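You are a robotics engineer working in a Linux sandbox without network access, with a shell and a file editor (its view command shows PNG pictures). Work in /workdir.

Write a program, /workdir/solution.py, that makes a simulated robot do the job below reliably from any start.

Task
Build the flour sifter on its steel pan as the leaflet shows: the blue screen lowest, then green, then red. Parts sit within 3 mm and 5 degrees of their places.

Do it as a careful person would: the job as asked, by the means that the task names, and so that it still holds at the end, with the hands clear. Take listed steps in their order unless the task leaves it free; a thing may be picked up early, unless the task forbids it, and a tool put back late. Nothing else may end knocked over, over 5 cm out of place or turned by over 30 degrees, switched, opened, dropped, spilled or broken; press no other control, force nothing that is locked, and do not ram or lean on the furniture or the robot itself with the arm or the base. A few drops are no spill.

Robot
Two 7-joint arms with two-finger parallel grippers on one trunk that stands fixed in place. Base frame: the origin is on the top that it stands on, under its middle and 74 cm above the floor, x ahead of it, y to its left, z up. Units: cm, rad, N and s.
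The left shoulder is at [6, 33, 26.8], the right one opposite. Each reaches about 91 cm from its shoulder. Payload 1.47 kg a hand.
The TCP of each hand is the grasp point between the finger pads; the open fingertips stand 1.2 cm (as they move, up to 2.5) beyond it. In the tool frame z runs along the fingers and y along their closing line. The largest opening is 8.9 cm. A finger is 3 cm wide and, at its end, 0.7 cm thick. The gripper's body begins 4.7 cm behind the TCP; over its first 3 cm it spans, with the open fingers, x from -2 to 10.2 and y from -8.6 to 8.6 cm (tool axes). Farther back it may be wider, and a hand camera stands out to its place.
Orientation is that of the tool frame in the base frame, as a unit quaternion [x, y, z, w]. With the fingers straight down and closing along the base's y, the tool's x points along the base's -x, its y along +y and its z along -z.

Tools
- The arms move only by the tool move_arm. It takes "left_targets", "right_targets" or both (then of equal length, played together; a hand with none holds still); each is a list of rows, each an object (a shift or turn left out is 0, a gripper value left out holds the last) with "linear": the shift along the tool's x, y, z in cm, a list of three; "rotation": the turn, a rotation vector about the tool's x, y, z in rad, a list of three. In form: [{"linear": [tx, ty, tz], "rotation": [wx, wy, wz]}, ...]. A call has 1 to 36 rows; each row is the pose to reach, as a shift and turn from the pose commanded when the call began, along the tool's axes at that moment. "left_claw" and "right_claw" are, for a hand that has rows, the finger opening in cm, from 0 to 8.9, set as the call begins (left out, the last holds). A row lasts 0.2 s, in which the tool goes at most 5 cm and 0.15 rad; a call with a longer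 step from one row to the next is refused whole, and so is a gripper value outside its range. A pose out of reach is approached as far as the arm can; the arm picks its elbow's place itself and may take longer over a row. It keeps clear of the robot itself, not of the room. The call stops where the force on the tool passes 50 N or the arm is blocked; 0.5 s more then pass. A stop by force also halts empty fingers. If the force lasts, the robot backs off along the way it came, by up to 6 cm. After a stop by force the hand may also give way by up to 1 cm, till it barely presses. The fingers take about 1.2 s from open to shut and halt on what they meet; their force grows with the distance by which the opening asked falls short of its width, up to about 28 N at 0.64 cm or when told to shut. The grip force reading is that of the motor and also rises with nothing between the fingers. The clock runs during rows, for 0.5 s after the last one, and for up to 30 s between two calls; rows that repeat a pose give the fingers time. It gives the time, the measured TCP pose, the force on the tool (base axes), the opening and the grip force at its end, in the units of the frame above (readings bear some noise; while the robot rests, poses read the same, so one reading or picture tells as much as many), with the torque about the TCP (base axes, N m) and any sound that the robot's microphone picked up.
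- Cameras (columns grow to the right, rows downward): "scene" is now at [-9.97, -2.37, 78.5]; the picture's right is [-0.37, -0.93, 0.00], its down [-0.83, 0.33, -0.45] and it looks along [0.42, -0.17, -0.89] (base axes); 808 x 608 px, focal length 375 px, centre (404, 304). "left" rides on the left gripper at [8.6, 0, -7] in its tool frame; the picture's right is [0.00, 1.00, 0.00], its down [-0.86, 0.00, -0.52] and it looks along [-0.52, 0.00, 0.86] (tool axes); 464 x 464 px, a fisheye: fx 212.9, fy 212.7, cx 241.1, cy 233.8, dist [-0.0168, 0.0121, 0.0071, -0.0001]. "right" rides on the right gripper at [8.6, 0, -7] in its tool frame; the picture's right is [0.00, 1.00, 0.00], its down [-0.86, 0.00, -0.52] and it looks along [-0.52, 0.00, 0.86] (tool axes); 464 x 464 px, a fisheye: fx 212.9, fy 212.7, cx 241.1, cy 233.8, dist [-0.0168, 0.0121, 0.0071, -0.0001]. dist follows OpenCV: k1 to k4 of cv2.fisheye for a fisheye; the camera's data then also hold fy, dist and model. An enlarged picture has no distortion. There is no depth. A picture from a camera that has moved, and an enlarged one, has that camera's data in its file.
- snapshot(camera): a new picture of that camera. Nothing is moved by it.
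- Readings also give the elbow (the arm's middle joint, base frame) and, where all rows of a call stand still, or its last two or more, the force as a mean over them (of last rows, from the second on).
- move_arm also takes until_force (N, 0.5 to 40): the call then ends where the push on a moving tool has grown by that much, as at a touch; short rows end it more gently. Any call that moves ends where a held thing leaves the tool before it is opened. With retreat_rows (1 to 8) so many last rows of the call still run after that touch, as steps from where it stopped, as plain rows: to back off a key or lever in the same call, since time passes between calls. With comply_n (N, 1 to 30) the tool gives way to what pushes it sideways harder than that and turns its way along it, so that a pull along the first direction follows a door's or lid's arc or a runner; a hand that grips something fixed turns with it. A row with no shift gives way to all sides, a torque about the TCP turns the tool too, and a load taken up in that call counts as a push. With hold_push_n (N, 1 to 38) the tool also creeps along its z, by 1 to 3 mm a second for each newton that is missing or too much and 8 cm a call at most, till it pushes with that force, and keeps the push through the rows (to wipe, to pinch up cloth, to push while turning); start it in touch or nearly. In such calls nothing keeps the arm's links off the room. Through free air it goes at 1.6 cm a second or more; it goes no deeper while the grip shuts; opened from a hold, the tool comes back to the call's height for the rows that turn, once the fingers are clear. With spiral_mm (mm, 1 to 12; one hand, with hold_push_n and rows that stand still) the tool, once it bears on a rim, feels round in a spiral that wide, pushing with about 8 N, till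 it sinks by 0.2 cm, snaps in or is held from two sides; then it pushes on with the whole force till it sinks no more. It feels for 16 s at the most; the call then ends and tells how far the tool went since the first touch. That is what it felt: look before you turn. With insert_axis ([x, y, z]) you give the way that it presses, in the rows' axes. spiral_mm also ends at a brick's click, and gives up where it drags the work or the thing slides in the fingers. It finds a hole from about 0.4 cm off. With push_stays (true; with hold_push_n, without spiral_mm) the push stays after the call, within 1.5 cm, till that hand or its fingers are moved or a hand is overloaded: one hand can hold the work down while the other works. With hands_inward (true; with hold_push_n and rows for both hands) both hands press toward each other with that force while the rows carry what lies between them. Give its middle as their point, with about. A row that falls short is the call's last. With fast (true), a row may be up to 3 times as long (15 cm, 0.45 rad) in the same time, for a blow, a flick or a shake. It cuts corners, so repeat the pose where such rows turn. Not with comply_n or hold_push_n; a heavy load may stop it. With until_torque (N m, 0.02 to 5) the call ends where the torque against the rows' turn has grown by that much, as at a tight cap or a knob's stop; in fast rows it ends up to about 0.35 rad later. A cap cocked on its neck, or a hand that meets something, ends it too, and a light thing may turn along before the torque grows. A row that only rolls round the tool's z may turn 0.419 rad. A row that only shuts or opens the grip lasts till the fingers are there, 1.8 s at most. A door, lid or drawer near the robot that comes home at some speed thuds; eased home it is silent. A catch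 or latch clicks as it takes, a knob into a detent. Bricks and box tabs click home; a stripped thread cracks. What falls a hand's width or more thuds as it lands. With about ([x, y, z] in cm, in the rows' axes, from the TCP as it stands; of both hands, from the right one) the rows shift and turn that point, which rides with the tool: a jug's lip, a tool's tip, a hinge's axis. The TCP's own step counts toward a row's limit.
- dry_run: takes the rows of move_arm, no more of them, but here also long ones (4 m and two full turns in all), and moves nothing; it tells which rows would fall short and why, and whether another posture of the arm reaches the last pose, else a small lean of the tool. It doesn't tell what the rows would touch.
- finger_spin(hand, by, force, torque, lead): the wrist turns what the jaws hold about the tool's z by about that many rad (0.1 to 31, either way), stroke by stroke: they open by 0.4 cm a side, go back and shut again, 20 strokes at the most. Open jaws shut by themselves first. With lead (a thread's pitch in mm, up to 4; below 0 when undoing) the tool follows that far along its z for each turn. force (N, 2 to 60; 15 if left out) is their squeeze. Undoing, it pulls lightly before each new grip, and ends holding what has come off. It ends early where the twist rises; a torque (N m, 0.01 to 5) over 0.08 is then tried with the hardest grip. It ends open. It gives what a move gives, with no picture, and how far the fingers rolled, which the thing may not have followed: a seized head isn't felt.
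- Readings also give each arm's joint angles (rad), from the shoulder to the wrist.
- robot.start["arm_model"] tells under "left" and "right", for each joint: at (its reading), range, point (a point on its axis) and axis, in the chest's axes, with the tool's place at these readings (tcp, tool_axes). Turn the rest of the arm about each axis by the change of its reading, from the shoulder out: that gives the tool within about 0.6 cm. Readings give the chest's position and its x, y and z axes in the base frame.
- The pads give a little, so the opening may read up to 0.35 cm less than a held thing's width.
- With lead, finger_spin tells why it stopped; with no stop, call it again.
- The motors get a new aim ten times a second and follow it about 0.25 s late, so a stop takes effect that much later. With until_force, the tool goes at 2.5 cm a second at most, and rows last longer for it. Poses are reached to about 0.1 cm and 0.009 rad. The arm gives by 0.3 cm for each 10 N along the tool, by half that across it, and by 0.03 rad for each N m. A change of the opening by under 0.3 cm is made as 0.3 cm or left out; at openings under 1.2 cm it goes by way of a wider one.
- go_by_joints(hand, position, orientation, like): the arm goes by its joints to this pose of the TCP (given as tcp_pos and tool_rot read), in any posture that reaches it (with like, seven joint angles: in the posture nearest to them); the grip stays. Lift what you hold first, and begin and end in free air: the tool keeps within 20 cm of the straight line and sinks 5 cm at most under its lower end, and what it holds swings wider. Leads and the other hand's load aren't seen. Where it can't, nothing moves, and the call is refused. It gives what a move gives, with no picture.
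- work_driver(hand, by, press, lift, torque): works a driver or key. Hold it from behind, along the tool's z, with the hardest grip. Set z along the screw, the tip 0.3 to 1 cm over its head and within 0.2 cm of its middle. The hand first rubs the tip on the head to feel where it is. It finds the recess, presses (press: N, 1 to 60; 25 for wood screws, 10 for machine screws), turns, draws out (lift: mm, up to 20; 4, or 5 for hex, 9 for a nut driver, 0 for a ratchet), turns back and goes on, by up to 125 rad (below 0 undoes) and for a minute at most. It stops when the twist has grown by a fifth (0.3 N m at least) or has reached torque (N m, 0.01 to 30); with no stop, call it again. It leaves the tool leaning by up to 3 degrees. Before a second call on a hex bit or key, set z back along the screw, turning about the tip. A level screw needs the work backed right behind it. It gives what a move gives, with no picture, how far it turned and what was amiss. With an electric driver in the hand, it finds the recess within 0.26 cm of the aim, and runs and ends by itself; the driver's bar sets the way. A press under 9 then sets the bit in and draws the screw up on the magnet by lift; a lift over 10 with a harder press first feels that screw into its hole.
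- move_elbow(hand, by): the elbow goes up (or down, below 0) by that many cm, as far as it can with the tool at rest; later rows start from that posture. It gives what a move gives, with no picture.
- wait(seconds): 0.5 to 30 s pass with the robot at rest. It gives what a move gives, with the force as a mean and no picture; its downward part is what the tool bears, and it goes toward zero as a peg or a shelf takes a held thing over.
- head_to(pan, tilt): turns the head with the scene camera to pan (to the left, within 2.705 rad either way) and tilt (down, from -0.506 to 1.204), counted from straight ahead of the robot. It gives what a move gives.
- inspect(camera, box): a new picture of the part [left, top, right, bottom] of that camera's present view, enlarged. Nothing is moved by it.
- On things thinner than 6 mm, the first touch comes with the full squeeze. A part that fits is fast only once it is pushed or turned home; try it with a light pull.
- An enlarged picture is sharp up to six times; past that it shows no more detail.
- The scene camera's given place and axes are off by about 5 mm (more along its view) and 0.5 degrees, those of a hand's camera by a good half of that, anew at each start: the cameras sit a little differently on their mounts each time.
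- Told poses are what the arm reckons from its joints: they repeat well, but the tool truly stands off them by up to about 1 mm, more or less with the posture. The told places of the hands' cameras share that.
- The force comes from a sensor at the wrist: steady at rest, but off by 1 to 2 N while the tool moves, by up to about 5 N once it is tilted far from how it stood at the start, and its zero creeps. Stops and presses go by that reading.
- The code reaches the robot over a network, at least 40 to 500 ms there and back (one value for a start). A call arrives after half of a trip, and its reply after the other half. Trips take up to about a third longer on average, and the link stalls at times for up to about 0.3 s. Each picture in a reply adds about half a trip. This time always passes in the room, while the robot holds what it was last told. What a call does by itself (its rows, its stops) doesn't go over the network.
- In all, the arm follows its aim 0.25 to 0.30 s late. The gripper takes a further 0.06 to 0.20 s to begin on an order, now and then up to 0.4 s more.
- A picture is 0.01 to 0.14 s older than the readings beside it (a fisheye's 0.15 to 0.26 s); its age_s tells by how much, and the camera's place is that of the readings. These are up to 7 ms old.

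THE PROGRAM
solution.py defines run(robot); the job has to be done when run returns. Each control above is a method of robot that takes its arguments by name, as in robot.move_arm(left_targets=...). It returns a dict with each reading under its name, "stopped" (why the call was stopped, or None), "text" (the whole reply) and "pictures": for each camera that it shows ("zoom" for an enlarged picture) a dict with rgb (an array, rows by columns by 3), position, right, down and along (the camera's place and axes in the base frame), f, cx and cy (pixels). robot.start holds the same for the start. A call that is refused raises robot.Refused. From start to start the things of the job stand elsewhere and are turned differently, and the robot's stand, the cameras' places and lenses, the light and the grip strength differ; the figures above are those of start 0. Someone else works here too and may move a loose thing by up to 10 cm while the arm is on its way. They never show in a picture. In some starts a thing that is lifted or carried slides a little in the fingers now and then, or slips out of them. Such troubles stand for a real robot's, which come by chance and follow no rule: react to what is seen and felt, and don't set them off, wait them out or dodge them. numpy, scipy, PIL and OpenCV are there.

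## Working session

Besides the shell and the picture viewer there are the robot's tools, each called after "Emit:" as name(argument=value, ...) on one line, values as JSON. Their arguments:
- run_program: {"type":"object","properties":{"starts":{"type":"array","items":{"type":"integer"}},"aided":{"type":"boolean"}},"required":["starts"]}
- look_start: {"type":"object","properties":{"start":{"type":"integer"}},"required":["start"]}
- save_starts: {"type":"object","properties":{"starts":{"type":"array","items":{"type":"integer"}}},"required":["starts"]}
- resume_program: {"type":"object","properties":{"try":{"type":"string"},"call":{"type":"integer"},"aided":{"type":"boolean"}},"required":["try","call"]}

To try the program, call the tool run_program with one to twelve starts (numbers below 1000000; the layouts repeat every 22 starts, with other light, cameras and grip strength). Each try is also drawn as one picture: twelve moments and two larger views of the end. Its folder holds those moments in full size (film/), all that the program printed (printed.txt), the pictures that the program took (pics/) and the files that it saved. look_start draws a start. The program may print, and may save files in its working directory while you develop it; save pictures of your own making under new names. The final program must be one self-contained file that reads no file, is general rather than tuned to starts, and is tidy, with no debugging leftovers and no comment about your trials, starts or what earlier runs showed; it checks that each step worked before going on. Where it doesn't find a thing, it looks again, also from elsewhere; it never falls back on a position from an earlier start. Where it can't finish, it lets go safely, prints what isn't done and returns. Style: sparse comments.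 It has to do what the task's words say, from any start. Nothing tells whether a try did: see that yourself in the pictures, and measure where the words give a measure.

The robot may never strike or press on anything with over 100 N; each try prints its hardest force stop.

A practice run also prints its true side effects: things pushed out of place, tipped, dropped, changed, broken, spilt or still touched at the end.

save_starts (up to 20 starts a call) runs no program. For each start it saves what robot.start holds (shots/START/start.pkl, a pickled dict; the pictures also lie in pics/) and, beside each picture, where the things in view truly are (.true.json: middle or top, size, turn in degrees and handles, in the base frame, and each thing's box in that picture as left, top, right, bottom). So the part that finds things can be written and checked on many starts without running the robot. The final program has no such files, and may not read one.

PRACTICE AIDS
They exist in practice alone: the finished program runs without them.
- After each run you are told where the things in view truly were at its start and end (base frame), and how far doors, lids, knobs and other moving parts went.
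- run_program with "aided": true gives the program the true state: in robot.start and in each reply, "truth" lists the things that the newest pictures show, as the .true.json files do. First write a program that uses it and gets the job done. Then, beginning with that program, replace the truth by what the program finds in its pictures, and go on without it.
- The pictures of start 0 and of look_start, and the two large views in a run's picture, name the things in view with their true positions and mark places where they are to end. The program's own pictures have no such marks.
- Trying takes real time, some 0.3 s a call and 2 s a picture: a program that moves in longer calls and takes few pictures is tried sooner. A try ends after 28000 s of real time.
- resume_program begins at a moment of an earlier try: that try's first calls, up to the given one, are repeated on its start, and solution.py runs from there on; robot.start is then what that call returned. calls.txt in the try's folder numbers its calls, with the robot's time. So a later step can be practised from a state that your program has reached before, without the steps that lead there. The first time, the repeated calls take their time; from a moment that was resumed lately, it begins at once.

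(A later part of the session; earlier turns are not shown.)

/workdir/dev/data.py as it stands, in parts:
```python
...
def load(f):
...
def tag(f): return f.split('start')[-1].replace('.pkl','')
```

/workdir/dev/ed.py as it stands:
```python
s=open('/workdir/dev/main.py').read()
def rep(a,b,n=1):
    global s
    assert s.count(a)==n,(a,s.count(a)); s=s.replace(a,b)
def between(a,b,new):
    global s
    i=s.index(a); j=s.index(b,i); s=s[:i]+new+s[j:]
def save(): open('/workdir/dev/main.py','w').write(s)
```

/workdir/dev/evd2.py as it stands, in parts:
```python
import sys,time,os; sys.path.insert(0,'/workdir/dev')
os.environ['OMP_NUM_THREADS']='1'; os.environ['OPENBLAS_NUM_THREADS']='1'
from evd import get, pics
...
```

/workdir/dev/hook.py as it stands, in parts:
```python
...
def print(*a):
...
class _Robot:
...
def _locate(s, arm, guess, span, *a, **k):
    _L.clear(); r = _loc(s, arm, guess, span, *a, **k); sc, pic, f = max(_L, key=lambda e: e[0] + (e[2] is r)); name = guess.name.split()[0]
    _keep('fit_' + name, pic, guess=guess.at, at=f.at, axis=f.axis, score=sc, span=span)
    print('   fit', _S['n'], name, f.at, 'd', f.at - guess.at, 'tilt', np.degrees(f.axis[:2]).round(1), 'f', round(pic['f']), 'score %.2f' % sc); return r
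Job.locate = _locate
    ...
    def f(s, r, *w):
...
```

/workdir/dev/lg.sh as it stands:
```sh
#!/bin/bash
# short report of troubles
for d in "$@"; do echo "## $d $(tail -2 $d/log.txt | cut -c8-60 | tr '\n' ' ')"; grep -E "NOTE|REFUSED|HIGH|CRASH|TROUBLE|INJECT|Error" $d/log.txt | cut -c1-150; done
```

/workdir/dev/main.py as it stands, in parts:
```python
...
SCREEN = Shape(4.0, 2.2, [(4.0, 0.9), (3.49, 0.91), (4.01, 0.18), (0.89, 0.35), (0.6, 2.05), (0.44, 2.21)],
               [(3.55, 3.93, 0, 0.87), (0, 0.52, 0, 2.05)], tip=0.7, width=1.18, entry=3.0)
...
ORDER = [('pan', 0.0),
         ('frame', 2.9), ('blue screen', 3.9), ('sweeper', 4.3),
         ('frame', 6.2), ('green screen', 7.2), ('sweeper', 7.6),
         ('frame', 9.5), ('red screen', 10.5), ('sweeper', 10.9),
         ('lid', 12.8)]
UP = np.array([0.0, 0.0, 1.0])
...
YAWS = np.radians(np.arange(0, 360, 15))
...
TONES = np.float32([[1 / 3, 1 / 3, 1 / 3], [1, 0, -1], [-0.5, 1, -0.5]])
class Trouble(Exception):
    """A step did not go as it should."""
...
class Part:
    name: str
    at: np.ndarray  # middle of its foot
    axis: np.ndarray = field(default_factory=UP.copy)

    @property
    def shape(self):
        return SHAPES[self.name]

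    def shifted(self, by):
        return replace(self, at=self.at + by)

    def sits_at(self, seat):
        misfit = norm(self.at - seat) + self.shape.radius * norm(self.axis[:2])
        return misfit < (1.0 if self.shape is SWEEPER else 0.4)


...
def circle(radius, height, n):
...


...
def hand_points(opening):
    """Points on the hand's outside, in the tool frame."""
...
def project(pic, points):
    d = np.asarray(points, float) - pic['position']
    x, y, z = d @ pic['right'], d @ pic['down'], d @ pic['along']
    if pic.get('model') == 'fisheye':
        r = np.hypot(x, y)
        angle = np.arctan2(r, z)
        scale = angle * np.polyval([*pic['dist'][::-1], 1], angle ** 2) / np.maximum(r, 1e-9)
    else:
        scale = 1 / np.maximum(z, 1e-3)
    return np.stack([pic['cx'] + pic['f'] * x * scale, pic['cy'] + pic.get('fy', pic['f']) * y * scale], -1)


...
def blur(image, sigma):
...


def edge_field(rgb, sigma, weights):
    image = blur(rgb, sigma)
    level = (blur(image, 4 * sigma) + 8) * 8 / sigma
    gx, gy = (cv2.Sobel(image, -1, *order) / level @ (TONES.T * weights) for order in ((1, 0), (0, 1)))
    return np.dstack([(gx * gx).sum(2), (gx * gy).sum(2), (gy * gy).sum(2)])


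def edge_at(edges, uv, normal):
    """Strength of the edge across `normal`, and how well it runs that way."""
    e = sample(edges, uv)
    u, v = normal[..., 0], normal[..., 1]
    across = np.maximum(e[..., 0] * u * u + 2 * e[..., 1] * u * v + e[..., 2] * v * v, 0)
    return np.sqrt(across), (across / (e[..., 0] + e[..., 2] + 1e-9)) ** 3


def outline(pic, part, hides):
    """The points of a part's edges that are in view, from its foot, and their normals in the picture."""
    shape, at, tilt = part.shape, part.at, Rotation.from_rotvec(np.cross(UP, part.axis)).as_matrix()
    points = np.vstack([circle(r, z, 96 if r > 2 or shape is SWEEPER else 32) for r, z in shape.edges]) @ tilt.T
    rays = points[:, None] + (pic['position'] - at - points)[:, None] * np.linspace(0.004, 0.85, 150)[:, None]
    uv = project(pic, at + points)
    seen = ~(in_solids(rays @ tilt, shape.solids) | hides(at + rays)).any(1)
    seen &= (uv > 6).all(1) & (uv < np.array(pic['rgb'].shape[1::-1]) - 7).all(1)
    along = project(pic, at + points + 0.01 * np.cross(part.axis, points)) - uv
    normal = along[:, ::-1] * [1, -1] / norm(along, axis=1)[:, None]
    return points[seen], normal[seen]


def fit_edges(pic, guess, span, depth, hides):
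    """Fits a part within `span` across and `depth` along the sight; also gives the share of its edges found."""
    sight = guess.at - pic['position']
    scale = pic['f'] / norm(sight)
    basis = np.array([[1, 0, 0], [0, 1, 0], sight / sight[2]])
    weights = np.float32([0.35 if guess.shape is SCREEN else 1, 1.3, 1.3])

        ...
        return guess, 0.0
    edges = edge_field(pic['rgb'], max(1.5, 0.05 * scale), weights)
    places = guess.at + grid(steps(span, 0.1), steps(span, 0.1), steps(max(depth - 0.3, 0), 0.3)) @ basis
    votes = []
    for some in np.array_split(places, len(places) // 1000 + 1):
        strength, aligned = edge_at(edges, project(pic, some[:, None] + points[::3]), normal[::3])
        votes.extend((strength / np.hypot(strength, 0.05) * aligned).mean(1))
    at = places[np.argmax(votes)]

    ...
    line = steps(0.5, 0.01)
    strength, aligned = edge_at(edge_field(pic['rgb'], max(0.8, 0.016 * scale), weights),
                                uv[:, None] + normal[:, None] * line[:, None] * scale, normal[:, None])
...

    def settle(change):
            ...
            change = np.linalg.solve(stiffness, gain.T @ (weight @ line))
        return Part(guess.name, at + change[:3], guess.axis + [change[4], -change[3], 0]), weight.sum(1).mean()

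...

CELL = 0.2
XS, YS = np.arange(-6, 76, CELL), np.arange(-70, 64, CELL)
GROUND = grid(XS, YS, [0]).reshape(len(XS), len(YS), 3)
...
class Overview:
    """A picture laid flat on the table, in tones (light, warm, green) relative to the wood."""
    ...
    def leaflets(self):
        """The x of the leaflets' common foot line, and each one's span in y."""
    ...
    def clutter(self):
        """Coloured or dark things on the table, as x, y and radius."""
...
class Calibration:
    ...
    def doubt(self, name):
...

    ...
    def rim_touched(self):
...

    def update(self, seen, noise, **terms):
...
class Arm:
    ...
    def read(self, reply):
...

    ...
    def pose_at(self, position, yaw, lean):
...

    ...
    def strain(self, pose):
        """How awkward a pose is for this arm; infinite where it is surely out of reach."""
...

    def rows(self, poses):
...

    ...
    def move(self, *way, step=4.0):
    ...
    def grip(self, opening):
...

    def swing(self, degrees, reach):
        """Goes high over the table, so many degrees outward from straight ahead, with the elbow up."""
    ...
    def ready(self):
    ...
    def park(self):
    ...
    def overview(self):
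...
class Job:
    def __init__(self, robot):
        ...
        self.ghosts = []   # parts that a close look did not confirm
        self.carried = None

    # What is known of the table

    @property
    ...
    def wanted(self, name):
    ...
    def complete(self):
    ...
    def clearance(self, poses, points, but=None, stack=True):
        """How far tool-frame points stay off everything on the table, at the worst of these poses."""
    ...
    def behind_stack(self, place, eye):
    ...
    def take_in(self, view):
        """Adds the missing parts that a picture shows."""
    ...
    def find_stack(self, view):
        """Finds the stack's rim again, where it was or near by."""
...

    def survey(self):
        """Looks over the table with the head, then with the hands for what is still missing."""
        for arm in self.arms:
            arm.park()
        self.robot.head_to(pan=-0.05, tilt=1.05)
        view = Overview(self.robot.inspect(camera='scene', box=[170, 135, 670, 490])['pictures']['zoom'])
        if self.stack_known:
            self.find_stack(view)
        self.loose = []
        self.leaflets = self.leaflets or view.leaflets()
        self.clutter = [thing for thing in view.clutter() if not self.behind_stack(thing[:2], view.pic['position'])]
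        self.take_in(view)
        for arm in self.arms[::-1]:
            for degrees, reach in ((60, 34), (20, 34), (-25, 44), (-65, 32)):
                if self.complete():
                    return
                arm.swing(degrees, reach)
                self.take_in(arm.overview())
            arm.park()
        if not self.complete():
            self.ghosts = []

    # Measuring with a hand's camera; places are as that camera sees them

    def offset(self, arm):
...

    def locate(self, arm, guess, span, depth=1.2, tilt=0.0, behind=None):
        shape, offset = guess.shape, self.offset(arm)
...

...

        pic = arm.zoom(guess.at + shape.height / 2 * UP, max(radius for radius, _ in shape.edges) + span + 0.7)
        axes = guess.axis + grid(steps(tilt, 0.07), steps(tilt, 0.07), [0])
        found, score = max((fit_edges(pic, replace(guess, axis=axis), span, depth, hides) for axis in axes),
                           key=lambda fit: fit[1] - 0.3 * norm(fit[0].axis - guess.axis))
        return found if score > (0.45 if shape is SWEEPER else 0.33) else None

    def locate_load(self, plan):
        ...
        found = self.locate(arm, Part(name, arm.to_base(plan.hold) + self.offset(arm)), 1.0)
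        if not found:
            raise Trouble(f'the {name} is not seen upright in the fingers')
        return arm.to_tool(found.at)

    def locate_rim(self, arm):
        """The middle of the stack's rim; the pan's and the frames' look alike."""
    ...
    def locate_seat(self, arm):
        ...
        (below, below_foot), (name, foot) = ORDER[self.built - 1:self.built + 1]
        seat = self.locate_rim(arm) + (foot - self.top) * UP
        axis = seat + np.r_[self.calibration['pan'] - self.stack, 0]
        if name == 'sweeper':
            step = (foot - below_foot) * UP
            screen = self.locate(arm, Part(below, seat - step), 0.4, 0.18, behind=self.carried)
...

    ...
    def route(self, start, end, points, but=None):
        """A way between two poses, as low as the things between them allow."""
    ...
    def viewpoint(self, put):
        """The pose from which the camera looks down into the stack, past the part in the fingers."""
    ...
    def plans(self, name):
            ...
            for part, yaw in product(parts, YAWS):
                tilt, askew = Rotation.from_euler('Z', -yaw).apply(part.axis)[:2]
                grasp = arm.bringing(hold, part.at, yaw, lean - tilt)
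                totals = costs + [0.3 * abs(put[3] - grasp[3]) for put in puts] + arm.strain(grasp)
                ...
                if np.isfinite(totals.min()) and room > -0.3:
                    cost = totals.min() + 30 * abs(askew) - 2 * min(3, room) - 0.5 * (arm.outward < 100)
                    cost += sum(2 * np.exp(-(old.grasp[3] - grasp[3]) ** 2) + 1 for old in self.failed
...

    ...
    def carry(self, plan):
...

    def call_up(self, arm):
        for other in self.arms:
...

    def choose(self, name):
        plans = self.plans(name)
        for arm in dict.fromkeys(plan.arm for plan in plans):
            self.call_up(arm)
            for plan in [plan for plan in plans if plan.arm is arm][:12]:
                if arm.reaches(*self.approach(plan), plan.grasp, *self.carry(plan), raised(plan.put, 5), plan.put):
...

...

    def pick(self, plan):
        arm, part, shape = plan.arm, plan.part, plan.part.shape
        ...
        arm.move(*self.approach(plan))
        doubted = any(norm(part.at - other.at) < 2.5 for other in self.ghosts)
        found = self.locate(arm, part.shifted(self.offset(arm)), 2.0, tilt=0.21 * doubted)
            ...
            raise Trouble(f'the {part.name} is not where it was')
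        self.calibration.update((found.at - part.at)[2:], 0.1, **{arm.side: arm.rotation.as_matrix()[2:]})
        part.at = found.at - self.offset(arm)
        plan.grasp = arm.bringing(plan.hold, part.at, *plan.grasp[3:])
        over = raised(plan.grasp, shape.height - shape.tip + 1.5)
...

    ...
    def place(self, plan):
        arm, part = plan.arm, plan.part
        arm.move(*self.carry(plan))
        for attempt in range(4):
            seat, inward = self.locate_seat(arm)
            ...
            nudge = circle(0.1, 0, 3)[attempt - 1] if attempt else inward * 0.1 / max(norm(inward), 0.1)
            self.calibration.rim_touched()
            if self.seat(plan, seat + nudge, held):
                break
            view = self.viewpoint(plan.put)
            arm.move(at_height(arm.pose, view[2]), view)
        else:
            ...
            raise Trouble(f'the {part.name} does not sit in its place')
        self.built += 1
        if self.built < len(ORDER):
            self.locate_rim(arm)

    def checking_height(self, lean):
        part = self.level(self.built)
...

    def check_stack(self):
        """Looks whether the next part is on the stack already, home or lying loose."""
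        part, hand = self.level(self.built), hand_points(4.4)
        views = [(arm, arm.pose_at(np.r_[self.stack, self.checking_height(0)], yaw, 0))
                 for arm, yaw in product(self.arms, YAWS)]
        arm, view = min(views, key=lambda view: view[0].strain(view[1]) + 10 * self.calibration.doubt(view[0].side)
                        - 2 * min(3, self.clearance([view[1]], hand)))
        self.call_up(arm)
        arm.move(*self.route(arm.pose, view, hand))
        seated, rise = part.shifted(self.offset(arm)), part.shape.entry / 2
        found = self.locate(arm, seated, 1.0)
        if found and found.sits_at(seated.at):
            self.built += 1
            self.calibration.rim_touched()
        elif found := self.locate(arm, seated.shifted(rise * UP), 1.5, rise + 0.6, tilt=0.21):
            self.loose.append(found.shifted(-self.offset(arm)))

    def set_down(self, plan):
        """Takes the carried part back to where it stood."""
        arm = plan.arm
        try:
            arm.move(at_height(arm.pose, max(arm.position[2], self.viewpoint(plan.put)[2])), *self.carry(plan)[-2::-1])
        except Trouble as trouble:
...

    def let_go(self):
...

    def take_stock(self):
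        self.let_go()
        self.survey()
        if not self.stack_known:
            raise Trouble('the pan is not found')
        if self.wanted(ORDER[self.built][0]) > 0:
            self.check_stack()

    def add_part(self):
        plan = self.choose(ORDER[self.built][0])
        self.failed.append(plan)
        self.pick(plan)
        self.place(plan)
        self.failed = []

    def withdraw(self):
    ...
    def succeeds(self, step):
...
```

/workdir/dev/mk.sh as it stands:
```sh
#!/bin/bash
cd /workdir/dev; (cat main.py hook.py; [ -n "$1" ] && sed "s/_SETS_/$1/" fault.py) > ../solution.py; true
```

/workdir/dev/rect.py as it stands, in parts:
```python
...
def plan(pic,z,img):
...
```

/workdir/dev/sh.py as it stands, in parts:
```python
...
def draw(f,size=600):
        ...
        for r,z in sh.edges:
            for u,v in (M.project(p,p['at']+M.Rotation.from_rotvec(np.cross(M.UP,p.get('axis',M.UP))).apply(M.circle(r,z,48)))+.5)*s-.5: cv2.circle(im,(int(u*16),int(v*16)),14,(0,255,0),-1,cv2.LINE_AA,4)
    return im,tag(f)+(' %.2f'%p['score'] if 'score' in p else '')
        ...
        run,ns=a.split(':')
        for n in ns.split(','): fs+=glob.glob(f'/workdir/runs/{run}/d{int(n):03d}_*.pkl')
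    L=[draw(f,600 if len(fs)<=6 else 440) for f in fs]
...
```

```bash
cd /workdir; f(){ awk -v a=$2 -v b=$3 '$1>=a && $1<=b' runs/$1/log.txt | grep -vE "leaflets|view" | cut -c1-140; echo; }; f 017_start53 47 245; f 017_start53 484 549; f 017_start68 44 332
```

```text
  47.1    fit 5 frame [35.64 -3.46  4.06] d [ 0.05  0.05 -0.01] tilt [-0.1 -0.3] f 325 score 0.61
  47.1    held [0.07 0.   0.01] o 0.55
  47.1    seat False [0.02 0.01 0.71] HIGH
  50.6    fit 6 frame [35.37 -3.74  3.61] d [0.06 0.11 0.25] tilt [-0.  -0.3] f 613 score 0.22
  50.6 TROUBLE the frame does not sit in its place
 115.4    fit 16 frame [37.92 -3.    2.61] d [-0.96  0.9  -0.73] tilt [ 0.1 -0. ] f 626 score 0.13
 115.4    fit 17 frame [37.48 -3.22  2.4 ] d [-1.4   0.68 -1.29] tilt [-12.   -0.3] f 556 score 0.16
 124.5 == 1 frame right grasp [18.63 -9.34  4.5   1.05  0.  ] put [35.23 -1.94  7.4   1.05  0.  ] clear 5.7
 130.4    fit 18 frame [ 20.75 -11.33   0.43] d [-1.5  -0.04 -0.01] tilt [ 0.3 -0.3] f 478 score 0.66
 139.4    fit 19 pan [36.87 -4.41  0.69] d [-1.98 -0.53  0.24] tilt [-0.   0.1] f 337 score 0.08
 139.4 TROUBLE the stack is not seen where it was
 208.6    fit 29 frame [38.4  -3.23  4.1 ] d [-0.47  0.67  0.75] tilt [0. 0.] f 632 score 0.09
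 208.6    fit 30 frame [36.84 -4.21  2.33] d [-2.03 -0.31 -1.36] tilt [-8.  8.] f 565 score 0.21
 228.5 == 1 frame left grasp [ 18.22 -12.27   4.5   -1.31   0.  ] put [35.23 -6.06  7.4  -1.05  0.  ] clear 5.7
 235.5    fit 31 frame [ 20.61 -11.42  -0.38] d [-1.59 -0.22 -0.38] tilt [-0.2  0.2] f 492 score 0.70
 244.9    fit 32 pan [38.79 -5.48 -0.47] d [-0.01 -1.48 -0.15] tilt [-0. -0.] f 361 score 0.08
 244.9 TROUBLE the stack is not seen where it was

 487.0    fit 66 blue [48.84 -4.32  3.35] d [ 0.64 -0.26 -1.05] tilt [-0.   0.1] f 678 score 0.22
 487.0 TROUBLE the blue screen does not sit in its place
 548.9    fit 76 blue [49.29 -3.34  5.24] d [1.05 0.83 0.89] tilt [ 0.  -0.1] f 684 score 0.18
 548.9    fit 77 blue [48.77 -3.75  6.53] d [0.52 0.42 0.68] tilt [ -4.1 -12. ] f 572 score 0.24
 548.9 TROUBLE no blue screen is found within reach

  44.5    fit 5 frame [26.8  -1.66  3.78] d [-0.04  0.06  0.08] tilt [-0.1  0.1] f 335 score 0.71
  44.5    held [-0.08  0.   -0.08] o 0.57
  44.5    seat False [0.04 0.   0.7 ] HIGH
  47.7    fit 6 frame [27.33 -2.17  2.36] d [ 0.89 -0.09 -0.7 ] tilt [ 0.2 -0.2] f 610 score 0.21
  47.7 TROUBLE the frame does not sit in its place
 111.2    fit 16 frame [26.65 -2.2   3.94] d [ 0.2  -0.13  0.89] tilt [-0.1 -0.1] f 647 score 0.20
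 111.2    fit 17 frame [27.08 -1.79  3.48] d [0.63 0.29 0.08] tilt [ -0.2 -12.3] f 579 score 0.27
 120.8 == 1 frame left grasp [31.49 13.49  4.5  -0.79  0.  ] put [22.95 -4.21  7.4  -1.05  0.  ] clear 5.7
 126.3    fit 18 frame [34.   16.56  0.13] d [-0.31  0.11 -0.02] tilt [0.  0.2] f 489 score 0.65
 135.9    fit 19 pan [26.95 -3.46  0.1 ] d [ 0.51 -1.38 -0.04] tilt [0. 0.] f 338 score 0.19
 135.9 TROUBLE the stack is not seen where it was
 208.0    fit 29 frame [27.26 -6.17  2.82] d [-0.87  0.16 -0.22] tilt [-0.1  0.1] f 637 score 0.22
 208.0    fit 30 frame [26.83 -4.75  2.76] d [-1.29  1.57 -0.63] tilt [ -7.8 -12.3] f 570 score 0.36
 228.5 == 1 frame right grasp [29.91 -7.86  6.97  1.05  0.25] put [31.11 -9.31  7.4   0.79  0.  ] clear 0.6
 234.6    fit 31 frame [26.7  -4.89  2.62] d [-0.2  -0.06  0.  ] tilt [ -7.4 -12.9] f 517 score 0.33
 234.6 TROUBLE the frame is not where it was
 300.0    fit 41 frame [27.25 -6.1   2.71] d [-0.88  0.23 -0.33] tilt [-0.1 -0.4] f 650 score 0.22
 300.0    fit 42 frame [26.81 -4.74  2.7 ] d [-1.32  1.59 -0.7 ] tilt [ -7.9 -12.2] f 580 score 0.37
 309.5 == 1 frame left grasp [29.88 -7.85  6.91 -2.09 -0.25] put [32.18 -7.47  7.4  -1.83  0.  ] clear 0.5
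 316.8    fit 43 frame [26.97 -4.77  3.42] d [ 0.08 -0.02  0.7 ] tilt [ -8.1 -12.3] f 462 score 0.35
 325.8    fit 44 pan [26.56 -5.42  0.17] d [-1.89  0.84 -0.04] tilt [0.1 0.1] f 355 score 0.83
 325.8    drift [-0. -0.] true 
 325.8    fit 45 frame [29.85 -1.8   5.88] d [ 0.29 -0.91  0.2 ] tilt [-0.5 -0. ] f 342 score 0.33
 325.8    held [ 0.8  -0.52 -0.19] o 0.57
 330.2    fit 46 frame [26.62 -5.52  4.18] d [ 0.19 -0.71  0.36] tilt [ 0.2 -0.1] f 337 score 0.36
 330.2    held [ 0.64 -0.36 -0.36] o 0.61
 330.2    seat False [0.05 0.02 0.95] HIGH
```

```bash
cd /workdir/dev && cat > evt.py <<'E'
import sys,time,os
os.environ['OMP_NUM_THREADS']='1'; os.environ['OPENBLAS_NUM_THREADS']='1'
from data import *
import main as M
from main import *
from scipy.optimize import minimize
np.set_printoptions(precision=2,suppress=True,linewidth=200)
F=['016_start68/d035','016_start68/d046','016_start69/d035','016_start69/d046','016_start68/d124','017_start53/d006','017_start53/d017','017_start68/d006','017_start68/d017','017_start68/d030','017_start53/d077','017_start53/d066']
F=[glob.glob('/workdir/runs/'+f+'*')[0] for f in F]+sorted(glob.glob('/workdir/runs/017_start68/d*_fit_blue.pkl'))[-2:]
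def fit_tilted(pic, guess, hides):
    points, normal = outline(pic, guess, hides)
    points, normal = points[::3], normal[::3]
    middle = points.mean(0)*UP
    scale = pic['f']/norm(guess.at-pic['position'])
    weights = np.float32([0.35 if guess.shape is SCREEN else 1, 1.3, 1.3])
    rng=np.random.default_rng(0)
    poses=rng.uniform(-1,1,(20000,5))*[2,2,1.5,.45,.45]
    for width,n in ((.16,2000),(.12,1000),(.09,500),(.07,300),(.05,200),(.04,100),(.03,50),(.02,30),(.02,10)):
        edges = edge_field(pic['rgb'], max(1.2, width*.6 * scale), weights)
        R=Rotation.from_rotvec(np.c_[-poses[:,4],poses[:,3],0*poses[:,0]]).as_matrix()
        P=guess.at+middle+poses[:,None,:3]+(points-middle)@R.transpose(0,2,1)
        s,a=edge_at(edges,project(pic,P),normal)
        v=(s/np.hypot(s,.05)*a).mean(1)
        k=np.argsort(-v)[:n]; best=poses[k]; Rb=R[k]
        poses=np.vstack([best,best[rng.integers(n,size=12000)]+rng.normal(size=(12000,5))*width*[1,1,1.5,.25,.25]])
    return Part(guess.name,guess.at+middle+best[0,:3]-Rb[0]@middle,Rb[0][:,2])
def one(f):
    p=load(f); name=f[:-4].split('_')[-1].replace('blue','blue screen'); t=time.time()
    T=[x for x in p['truth'] if x.get('tilt',0)>1]
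    g=Part(name,p['guess']); no=lambda P:np.zeros(P.shape[:2],bool)
    if T: g.at=np.r_[np.array(T[0]['centre'][:2])+[.4,-.4],T[0]['centre'][2]-g.shape.height/2+.3]
    c=fit_tilted(p,g,no); r,s=fit_edges(p,c,.3,.3,no)
    return f'{tag(f)} {s:.2f} {r.at+r.axis*g.shape.height/2} tilt {np.degrees(r.axis[:2])} true {[(x["centre"],x["tilt"]) for x in T]} {time.time()-t:.1f}s'
from multiprocessing import Pool
for l in Pool(2).map(one,F): print(l)
E
python evt.py; cd ..; python dev/sh.py 017_start53:17,77 017_start68:17
```

```text
68/d035_fit_frame 0.68 [26.34 -2.25  7.86] tilt [-4.73 -4.9 ] true [([26.7, -2.0, 8.5], 7)] 1.3s
68/d046_fit_frame 0.59 [26.34 -2.24  7.89] tilt [-4.7  -4.97] true [([26.7, -2.0, 8.5], 7)] 1.1s
69/d035_fit_frame 0.67 [ 45.28 -18.26   7.92] tilt [-6.55 -5.37] true [([45.3, -18.4, 8.5], 9)] 1.3s
69/d046_fit_frame 0.56 [ 45.29 -18.27   7.95] tilt [-6.44 -5.55] true [([45.3, -18.4, 8.5], 9)] 1.1s
68/d124_fit_lid 0.69 [26.57 -1.75 13.96] tilt [-2.11 -2.49] true [([26.9, -1.6, 14.6], 4)] 0.7s
53/d006_fit_frame 0.69 [35.41 -3.67  5.66] tilt [-4.24 -8.73] true [([35.3, -3.8, 5.2], 9)] 1.0s
53/d017_fit_frame 0.58 [35.42 -3.63  5.71] tilt [-4.22 -8.63] true [([35.3, -3.8, 5.2], 9)] 1.0s
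68/d006_fit_frame 0.72 [26.72 -1.75  5.44] tilt [-19.98 -23.12] true [([26.8, -1.8, 5.3], 31)] 1.0s
68/d017_fit_frame 0.68 [26.71 -1.75  5.42] tilt [-19.99 -23.07] true [([26.8, -1.8, 5.3], 31)] 1.1s
68/d030_fit_frame 0.60 [26.63 -5.15  5.33] tilt [ -8.12 -18.03] true [([26.7, -5.2, 5.2], 20)] 1.0s
53/d077_fit_blue 0.55 [48.26 -4.26  6.57] tilt [-20.05 -26.08] true [([48.1, -4.3, 6.1], 33)] 0.8s
53/d066_fit_blue 0.59 [48.16 -4.16  6.56] tilt [-19.69 -25.43] true [([48.1, -4.3, 6.1], 33)] 0.8s
68/d143_fit_blue 0.28 [26.72 -5.05  6.21] tilt [  8.08 -19.94] true [([26.8, -5.6, 6.1], 45)] 0.8s
68/d144_fit_blue 0.26 [26.65 -4.54  4.84] tilt [  7.15 -19.55] true [([26.8, -5.6, 6.1], 45)] 0.8s
```

View /workdir/m.png

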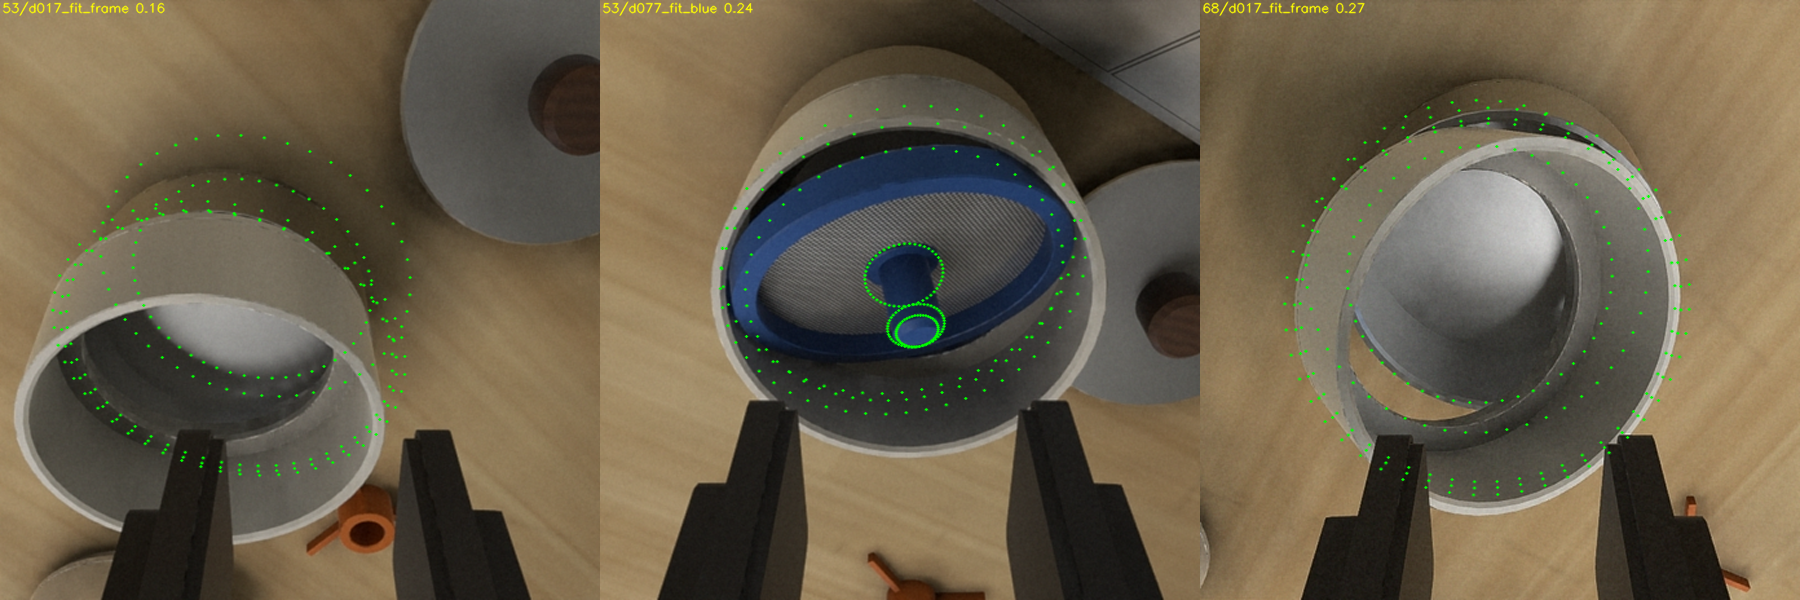

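```bash
cd /workdir/dev && python - <<'E'
from ed import *
rep("    axis: np.ndarray = field(default_factory=UP.copy)\n","    tilt: np.ndarray = field(default_factory=lambda: np.zeros(3))  # rotation vector\n")
rep("norm(self.axis[:2])","norm(self.tilt)")
rep("Rotation.from_rotvec(np.cross(UP, part.axis)).as_matrix()","Rotation.from_rotvec(part.tilt).as_matrix()")
rep("np.cross(part.axis, points)","np.cross(tilt[:, 2], points)")
rep("guess.axis + [change[4], -change[3], 0])","guess.tilt + [*change[3:], 0])")
between("def edge_field(","def edge_at(",'''def edge_field(pic, shape, sigma):
    weights = np.float32([0.35 if shape is SCREEN else 1, 1.3, 1.3])  # a mesh is full of colourless edges
    image = blur(pic['rgb'], sigma)
    level = (blur(image, 4 * sigma) + 8) * 8 / sigma
    gx, gy = (cv2.Sobel(image, -1, *order) / level @ (TONES.T * weights) for order in ((1, 0), (0, 1)))
    return np.dstack([(gx * gx).sum(2), (gx * gy).sum(2), (gy * gy).sum(2)])


''')
rep("def outline(",'''def edge_votes(edges, uv, normal):
    strength, aligned = edge_at(edges, uv, normal)
    return (strength / np.hypot(strength, 0.05) * aligned).mean(1)


def outline(''')
rep("    weights = np.float32([0.35 if guess.shape is SCREEN else 1, 1.3, 1.3])\n","")
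rep("edge_field(pic['rgb'], max(1.5, 0.05 * scale), weights)","edge_field(pic, guess.shape, max(1.5, 0.05 * scale))")
rep("edge_field(pic['rgb'], max(0.8, 0.016 * scale), weights)","edge_field(pic, guess.shape, max(0.8, 0.016 * scale))")
between("    votes = []\n    for some in","    at = places[np.argmax","""    votes = np.concatenate([edge_votes(edges, project(pic, some[:, None] + points[::3]), normal[::3])
                            for some in np.array_split(places, len(places) // 1000 + 1)])
""")
rep("CELL = 0.2\n",'''def fit_tilted(pic, guess, hides):
    """Like fit_edges for a part that lies askew: draws poses at random, then ever closer round the best."""
    points, normal = (rows[::3] for rows in outline(pic, guess, hides))
    if len(points) < 14:
        return guess, 0.0
    middle = guess.shape.height / 2 * UP
    points = Rotation.from_rotvec(-guess.tilt).apply(points) - middle
    scale = pic['f'] / norm(guess.at - pic['position'])
    random = np.random.default_rng(0)
    poses = np.r_[guess.at + middle, guess.tilt] + random.uniform(-1, 1, (20000, 6)) * [2, 2, 1.5, 0.35, 0.35, 0]
    for width, keep in zip(np.geomspace(0.16, 0.02, 9), np.geomspace(2000, 10, 9).astype(int)):
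        places = poses[:, None, :3] + points @ Rotation.from_rotvec(-poses[:, 3:]).as_matrix()
        edges = edge_field(pic, guess.shape, max(1.2, 0.6 * width * scale))
        best = poses[np.argsort(-edge_votes(edges, project(pic, places), normal))[:keep]]
        spread = width * np.array([1, 1, 1.5, 0.25, 0.25, 0])
        poses = np.vstack([best, random.choice(best, 10000) + random.normal(0, spread, (10000, 6))])
    centre, tilt = best[0, :3], best[0, 3:]
    return fit_edges(pic, Part(guess.name, centre - Rotation.from_rotvec(tilt).apply(middle), tilt), 0.3, 0.3, hides)


CELL = 0.2
''')
rep("depth=1.2, tilt=0.0, behind=None):","depth=1.2, askew=False, behind=None):")
between("        axes = guess.axis + grid","        return found if score",'''        fits = [fit_edges(pic, guess, span, depth, hides)]
        if askew:
            fits += [fit_tilted(pic, replace(guess, tilt=tilt), hides) for tilt in (np.zeros(3), *circle(0.55, 0, 6))]
        found, score = max(fits, key=lambda fit: fit[1] - 0.1 * norm(fit[0].tilt))
''')
rep("""                tilt, askew = Rotation.from_euler('Z', -yaw).apply(part.axis)[:2]
""","""                sideways, tilt, _ = Rotation.from_euler('Z', -yaw).apply(part.tilt)
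""")
rep("30 * abs(askew)","30 * abs(sideways)")
rep("        self.carried = None\n\n    # What is known","        self.carried = None\n        self.stack_in_doubt = False\n\n    # What is known")
between("    def survey(self):","    # Measuring with",'''    def survey(self):
        """Looks over the table with the head."""
        for arm in self.arms:
            arm.park()
        self.robot.head_to(pan=-0.05, tilt=1.05)
        view = Overview(self.robot.inspect(camera='scene', box=[170, 135, 670, 490])['pictures']['zoom'])
        self.loose = []
        self.leaflets = self.leaflets or view.leaflets()
        self.clutter = [thing for thing in view.clutter() if not self.behind_stack(thing[:2], view.pic['position'])]
        self.take_in(view)
        return view

    def search(self):
        """Looks with the hands' cameras for what is still missing."""
        for arm, (degrees, reach) in product(self.arms[::-1], ((60, 34), (20, 34), (-25, 44), (-65, 32))):
            if self.complete():
                return
            self.make_room(arm)
            arm.rise()
            arm.swing(degrees, reach)
            self.take_in(arm.overview())

''')
between("    def call_up(","    def choose(",'''    def make_room(self, arm):
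        for other in self.arms:
            if other is not arm:
                other.park()

''')
rep("self.call_up(arm)\n            for plan","self.make_room(arm)\n            arm.ready()\n            for plan")
between("        doubted = any(","        self.calibration.update((found.at",'''        found = self.locate(arm, part.shifted(self.offset(arm)), 2.0)
        if not found:
            self.find_again(arm, part)
''')
rep("        part.at = found.at - self.offset(arm)\n","        part.at = found.at - self.offset(arm)\n")
rep("    def pick(self, plan):",'''    def pick(self, plan):''')
rep("""        if not found:
            self.find_again(arm, part)
""","""        if not found:
            self.ghosts.append(part)
            raise Trouble(f'the {part.name} is not where it was')
""")
rep("        arm.move(*self.carry(plan))\n        for attempt","        self.stack_in_doubt = True\n        arm.move(*self.carry(plan))\n        for attempt")
rep("""            self.locate_rim(arm)

    def checking""","""            self.locate_rim(arm)
        self.stack_in_doubt = False

    def checking""")
between("    def check_stack(","    def set_down",'''    def check_stack(self):
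        """Looks whether the stack is clear, or the next part is on it already, home or lying loose."""
        part, hand = self.level(self.built), hand_points(4.4)
        views = [(arm, arm.pose_at(np.r_[self.stack, self.checking_height(0) + 2], yaw, 0))
                 for arm, yaw in product(self.arms, YAWS)]
        arm, view = min(views, key=lambda view: view[0].strain(view[1]) + 10 * self.calibration.doubt(view[0].side)
                        - 2 * min(3, self.clearance([view[1]], hand)))
        self.make_room(arm)
        arm.ready()
        arm.grip(4.4)
        arm.move(*self.route(arm.pose, view, hand))
        seat, rise = part.at + self.offset(arm), part.shape.entry / 2
        if self.wanted(part.name) > 0:
            found = self.locate(arm, Part(part.name, seat), 1.0)
            if found and found.sits_at(seat):
                return self.count_built(arm)
            found = self.locate(arm, Part(part.name, seat + rise * UP), 2.0, rise + 0.6, askew=True)
            if found:
                return self.loose.append(found.shifted(-self.offset(arm)))
        self.locate_rim(arm)

''')
rep("""        self.built += 1
        if self.built < len(ORDER):
            self.locate_rim(arm)
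        self.stack_in_doubt = False
""","""        self.count_built(arm)
        self.stack_in_doubt = False

    def count_built(self, arm):
        self.built += 1
        self.failed = []
        if self.built < len(ORDER):
            self.calibration.rim_touched()
            self.locate_rim(arm)
""")
rep("            self.calibration.rim_touched()\n            if self.seat(","            if self.seat(")
rep("            view = self.viewpoint(plan.put)\n","            self.calibration.rim_touched()\n            view = self.viewpoint(plan.put)\n")
rep("        self.place(plan)\n        self.failed = []\n","        self.place(plan)\n")
between("    def take_stock(","    def add_part",'''    def take_stock(self):
        self.let_go()
        view = self.survey()
        if self.stack_in_doubt and not self.succeeds(self.check_stack):
            self.find_stack(view)
            raise Trouble('the stack is not clear to build on')
        self.search()
        if not self.complete():
            self.ghosts = []
        if not self.stack_known:
            raise Trouble('the pan is not found')

''')
save()
h=open('hook.py').read()
h=h.replace("axis=f.axis","tilt=f.tilt").replace("np.degrees(f.axis[:2])","np.degrees(f.tilt[:2])")
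open('hook.py','w').write(h)
t=open('sh.py').read().replace("np.cross(M.UP,p.get('axis',M.UP))","p.get('tilt',np.zeros(3))"); open('sh.py','w').write(t)
E
./mk.sh "[{1:'perch',2:'perch',3:'perch',4:'stack',6:'hover',7:'perch',10:'perch'}]"; python -c "import main"; grep -n "def find_stack" -A12 main.py
```

```text
630:    def find_stack(self, view):
631-        """Finds the stack's rim again, where it was or near by."""
632-        eye = view.pic['position']
633-        filled = ring_mean(view.grey(self.top), 0, 3.8) > 0.6
634-        rims = [at + self.top * UP for _, at in peaks(view.rims(self.top) * filled * view.seen, 0.55)]
635-        rims = [at for at in rims if all(norm(np.cross(part.at + 2 * UP - eye, at - eye)) > 3 * norm(at - eye)
636-                                         for part in self.loose)]
637-        nearest = min(rims, key=lambda at: norm(at[:2] - self.stack), default=None)
638-        if nearest is not None and 2.2 < norm(nearest[:2] - self.stack) < 14:
639-            self.calibration.stack_moved(nearest)
640-
641-    def survey(self):
642-        """Looks over the table with the head."""
```

Emit:
run_program(starts=[68,53], aided=true)

```text
start 68: the program ran to its end; ended at 710 s after 395 calls; force stops 0; side effects: none; picture: runs/018_start68/film.png
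truly, at the start (base frame, cm): sifter pan middle [26.6, -2.1, 1.8], turned 50.0 degrees; sieve frame middle [15.4, 19.2, 2.0], turned -176.0 degrees; fine screen middle [37.2, -36.9, 1.1], turned 127.0 degrees; sweeper middle [12.7, 6.6, 0.8], turned -179.0 degrees; sieve frame middle [10.9, -8.8, 2.0], turned -5.0 degrees; medium screen middle [40.4, 2.1, 1.1], turned -137.0 degrees; sweeper middle [6.0, -20.7, 0.8], turned -167.0 degrees; sieve frame middle [34.1, 16.5, 2.0], turned -124.0 degrees; coarse screen middle [23.4, -35.5, 1.1], turned -49.0 degrees; sweeper middle [21.8, -20.8, 0.8], turned -15.0 degrees; sifter lid middle [35.7, -16.6, 1.5], turned -78.0 degrees; flour sifter leaflet middle [58.4, -8.0, 13.3], turned -90.0 degrees; spindle middle [36.5, 32.8, 8.1], turned -90.0 degrees
truly, at the end (base frame, cm): sifter pan middle [26.6, -2.1, 1.8], turned 50.0 degrees; sieve frame middle [26.5, -2.2, 8.2], turned 170.0 degrees; fine screen middle [26.6, -2.2, 5.0], turned 112.0 degrees; sweeper middle [25.8, -2.3, 5.1], turned -161.0 degrees; sieve frame middle [26.6, -2.1, 4.9], turned 85.0 degrees; medium screen middle [26.5, -2.1, 8.3], turned -136.0 degrees; sieve frame middle [26.5, -2.1, 11.5], turned -107.0 degrees; coarse screen middle [26.5, -2.1, 11.6], turned -5.0 degrees; sweeper middle [27.2, -2.2, 8.4], turned -5.0 degrees; sifter lid middle [26.7, -1.8, 14.6], turned -61.0 degrees

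start 53: the program ran to its end; ended at 601 s after 328 calls; force stops 0; side effects: none; picture: runs/018_start53/film.png
truly, at the start (base frame, cm): sifter pan middle [35.2, -4.0, 1.8], turned -88.0 degrees; sieve frame middle [21.3, 0.8, 2.0], turned -154.0 degrees; fine screen middle [47.4, -26.3, 1.1], turned -180.0 degrees; sweeper middle [46.0, 26.1, 0.8], turned -96.0 degrees; sieve frame middle [20.7, -11.5, 2.0], turned 85.0 degrees; medium screen middle [35.1, 13.9, 1.1], turned -98.0 degrees; sweeper middle [32.5, -14.5, 0.8], turned -58.0 degrees; sieve frame middle [23.2, 26.5, 2.0], turned 97.0 degrees; coarse screen middle [27.7, -35.8, 1.1], turned -70.0 degrees; sweeper middle [47.2, 11.0, 0.8], turned -140.0 degrees; sifter lid middle [46.6, -5.9, 1.5], turned 177.0 degrees; flour sifter leaflet middle [63.4, -3.0, 13.3], turned -90.0 degrees; light switch rocker middle [73.4, -55.0, 45.3], turned to 7.0 degrees (shut -7.0, open 7.0); spindle middle [41.5, 37.8, 8.1], turned -90.0 degrees; spindle holder middle [41.5, 37.8, 1.5], turned -90.0 degrees
truly, at the end (base frame, cm): sifter pan middle [35.2, -4.0, 1.8], turned -88.0 degrees; sieve frame middle [35.2, -3.9, 4.9], turned -123.0 degrees; fine screen middle [35.2, -3.8, 5.0], turned -101.0 degrees; sweeper middle [46.0, 26.1, 0.8], turned -96.0 degrees; sieve frame middle [20.7, -11.5, 2.0], turned 85.0 degrees; medium screen middle [35.1, 13.9, 1.1], turned -98.0 degrees; sweeper middle [32.5, -14.5, 0.8], turned -58.0 degrees; sieve frame middle [23.2, 26.5, 2.0], turned 97.0 degrees; coarse screen middle [27.7, -35.8, 1.1], turned -70.0 degrees; sweeper middle [37.9, -1.8, 5.9], turned 35.0 degrees; sifter lid middle [46.6, -5.9, 1.5], turned 177.0 degrees
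truly, parts that move: light switch rocker turns from -7 (shut) to 7 (open) degrees: 7 at the start, 7 to 7 on the way, 7 at the end
```

```bash
cd /workdir && dev/lg.sh runs/018*
```

```text
## runs/018_start53 Not done: sweeper, frame, green screen, sweeper, fram cpu 51.0 
  43.5    INJECT perch
  47.7    seat False [-0.02  0.04  0.74] HIGH
  51.2 TROUBLE the frame does not sit in its place
 127.5    INJECT perch
 131.7 TROUBLE the blue screen is not seen upright in the fingers
 221.6    INJECT perch
 226.2    seat False [-0.03  0.02  1.83] HIGH
 229.2 TROUBLE the sweeper does not sit in its place
 265.1 TROUBLE the sweeper is not where it was
 311.8 TROUBLE the sweeper is not where it was
 361.1    seat False [0.01 0.01 0.97] HIGH
 368.4    seat False [0.08 0.03 0.94] HIGH
 375.6    seat False [-0.01  0.    0.97] HIGH
 382.9    seat False [-0.01  0.01  1.  ] HIGH
 385.0 TROUBLE the sweeper does not go home
 445.8 TROUBLE the fingers met something on the way down to the sweeper
 498.8 TROUBLE the fingers met something on the way down to the sweeper
 538.9 TROUBLE the fingers met something on the way down to the sweeper
 591.0 TROUBLE the fingers met something on the way down to the sweeper
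## runs/018_start68 The sifter is built. cpu 29.6 
  40.1    INJECT perch
  44.4    seat False [0.08 0.07 0.74] HIGH
  47.6 TROUBLE the frame does not sit in its place
 145.8    INJECT perch
 150.3 TROUBLE the blue screen is not seen upright in the fingers
 243.3    INJECT perch
 248.0    seat False [ 0.01 -0.06  1.79] HIGH
 251.5 TROUBLE the sweeper does not sit in its place
 310.4    INJECT stack
 332.0 TROUBLE the stack is not seen where it was
 363.8 TROUBLE the stack is not seen where it was
 363.8 TROUBLE the stack is not clear to build on
 488.4    INJECT hover
 494.5 TROUBLE dropped
 542.0    INJECT perch
 546.5    seat False [0.   0.07 0.72] HIGH
 550.0 TROUBLE the frame does not sit in its place
 691.2    INJECT perch
 695.7    seat False [-0.   -0.01  0.72] HIGH
```

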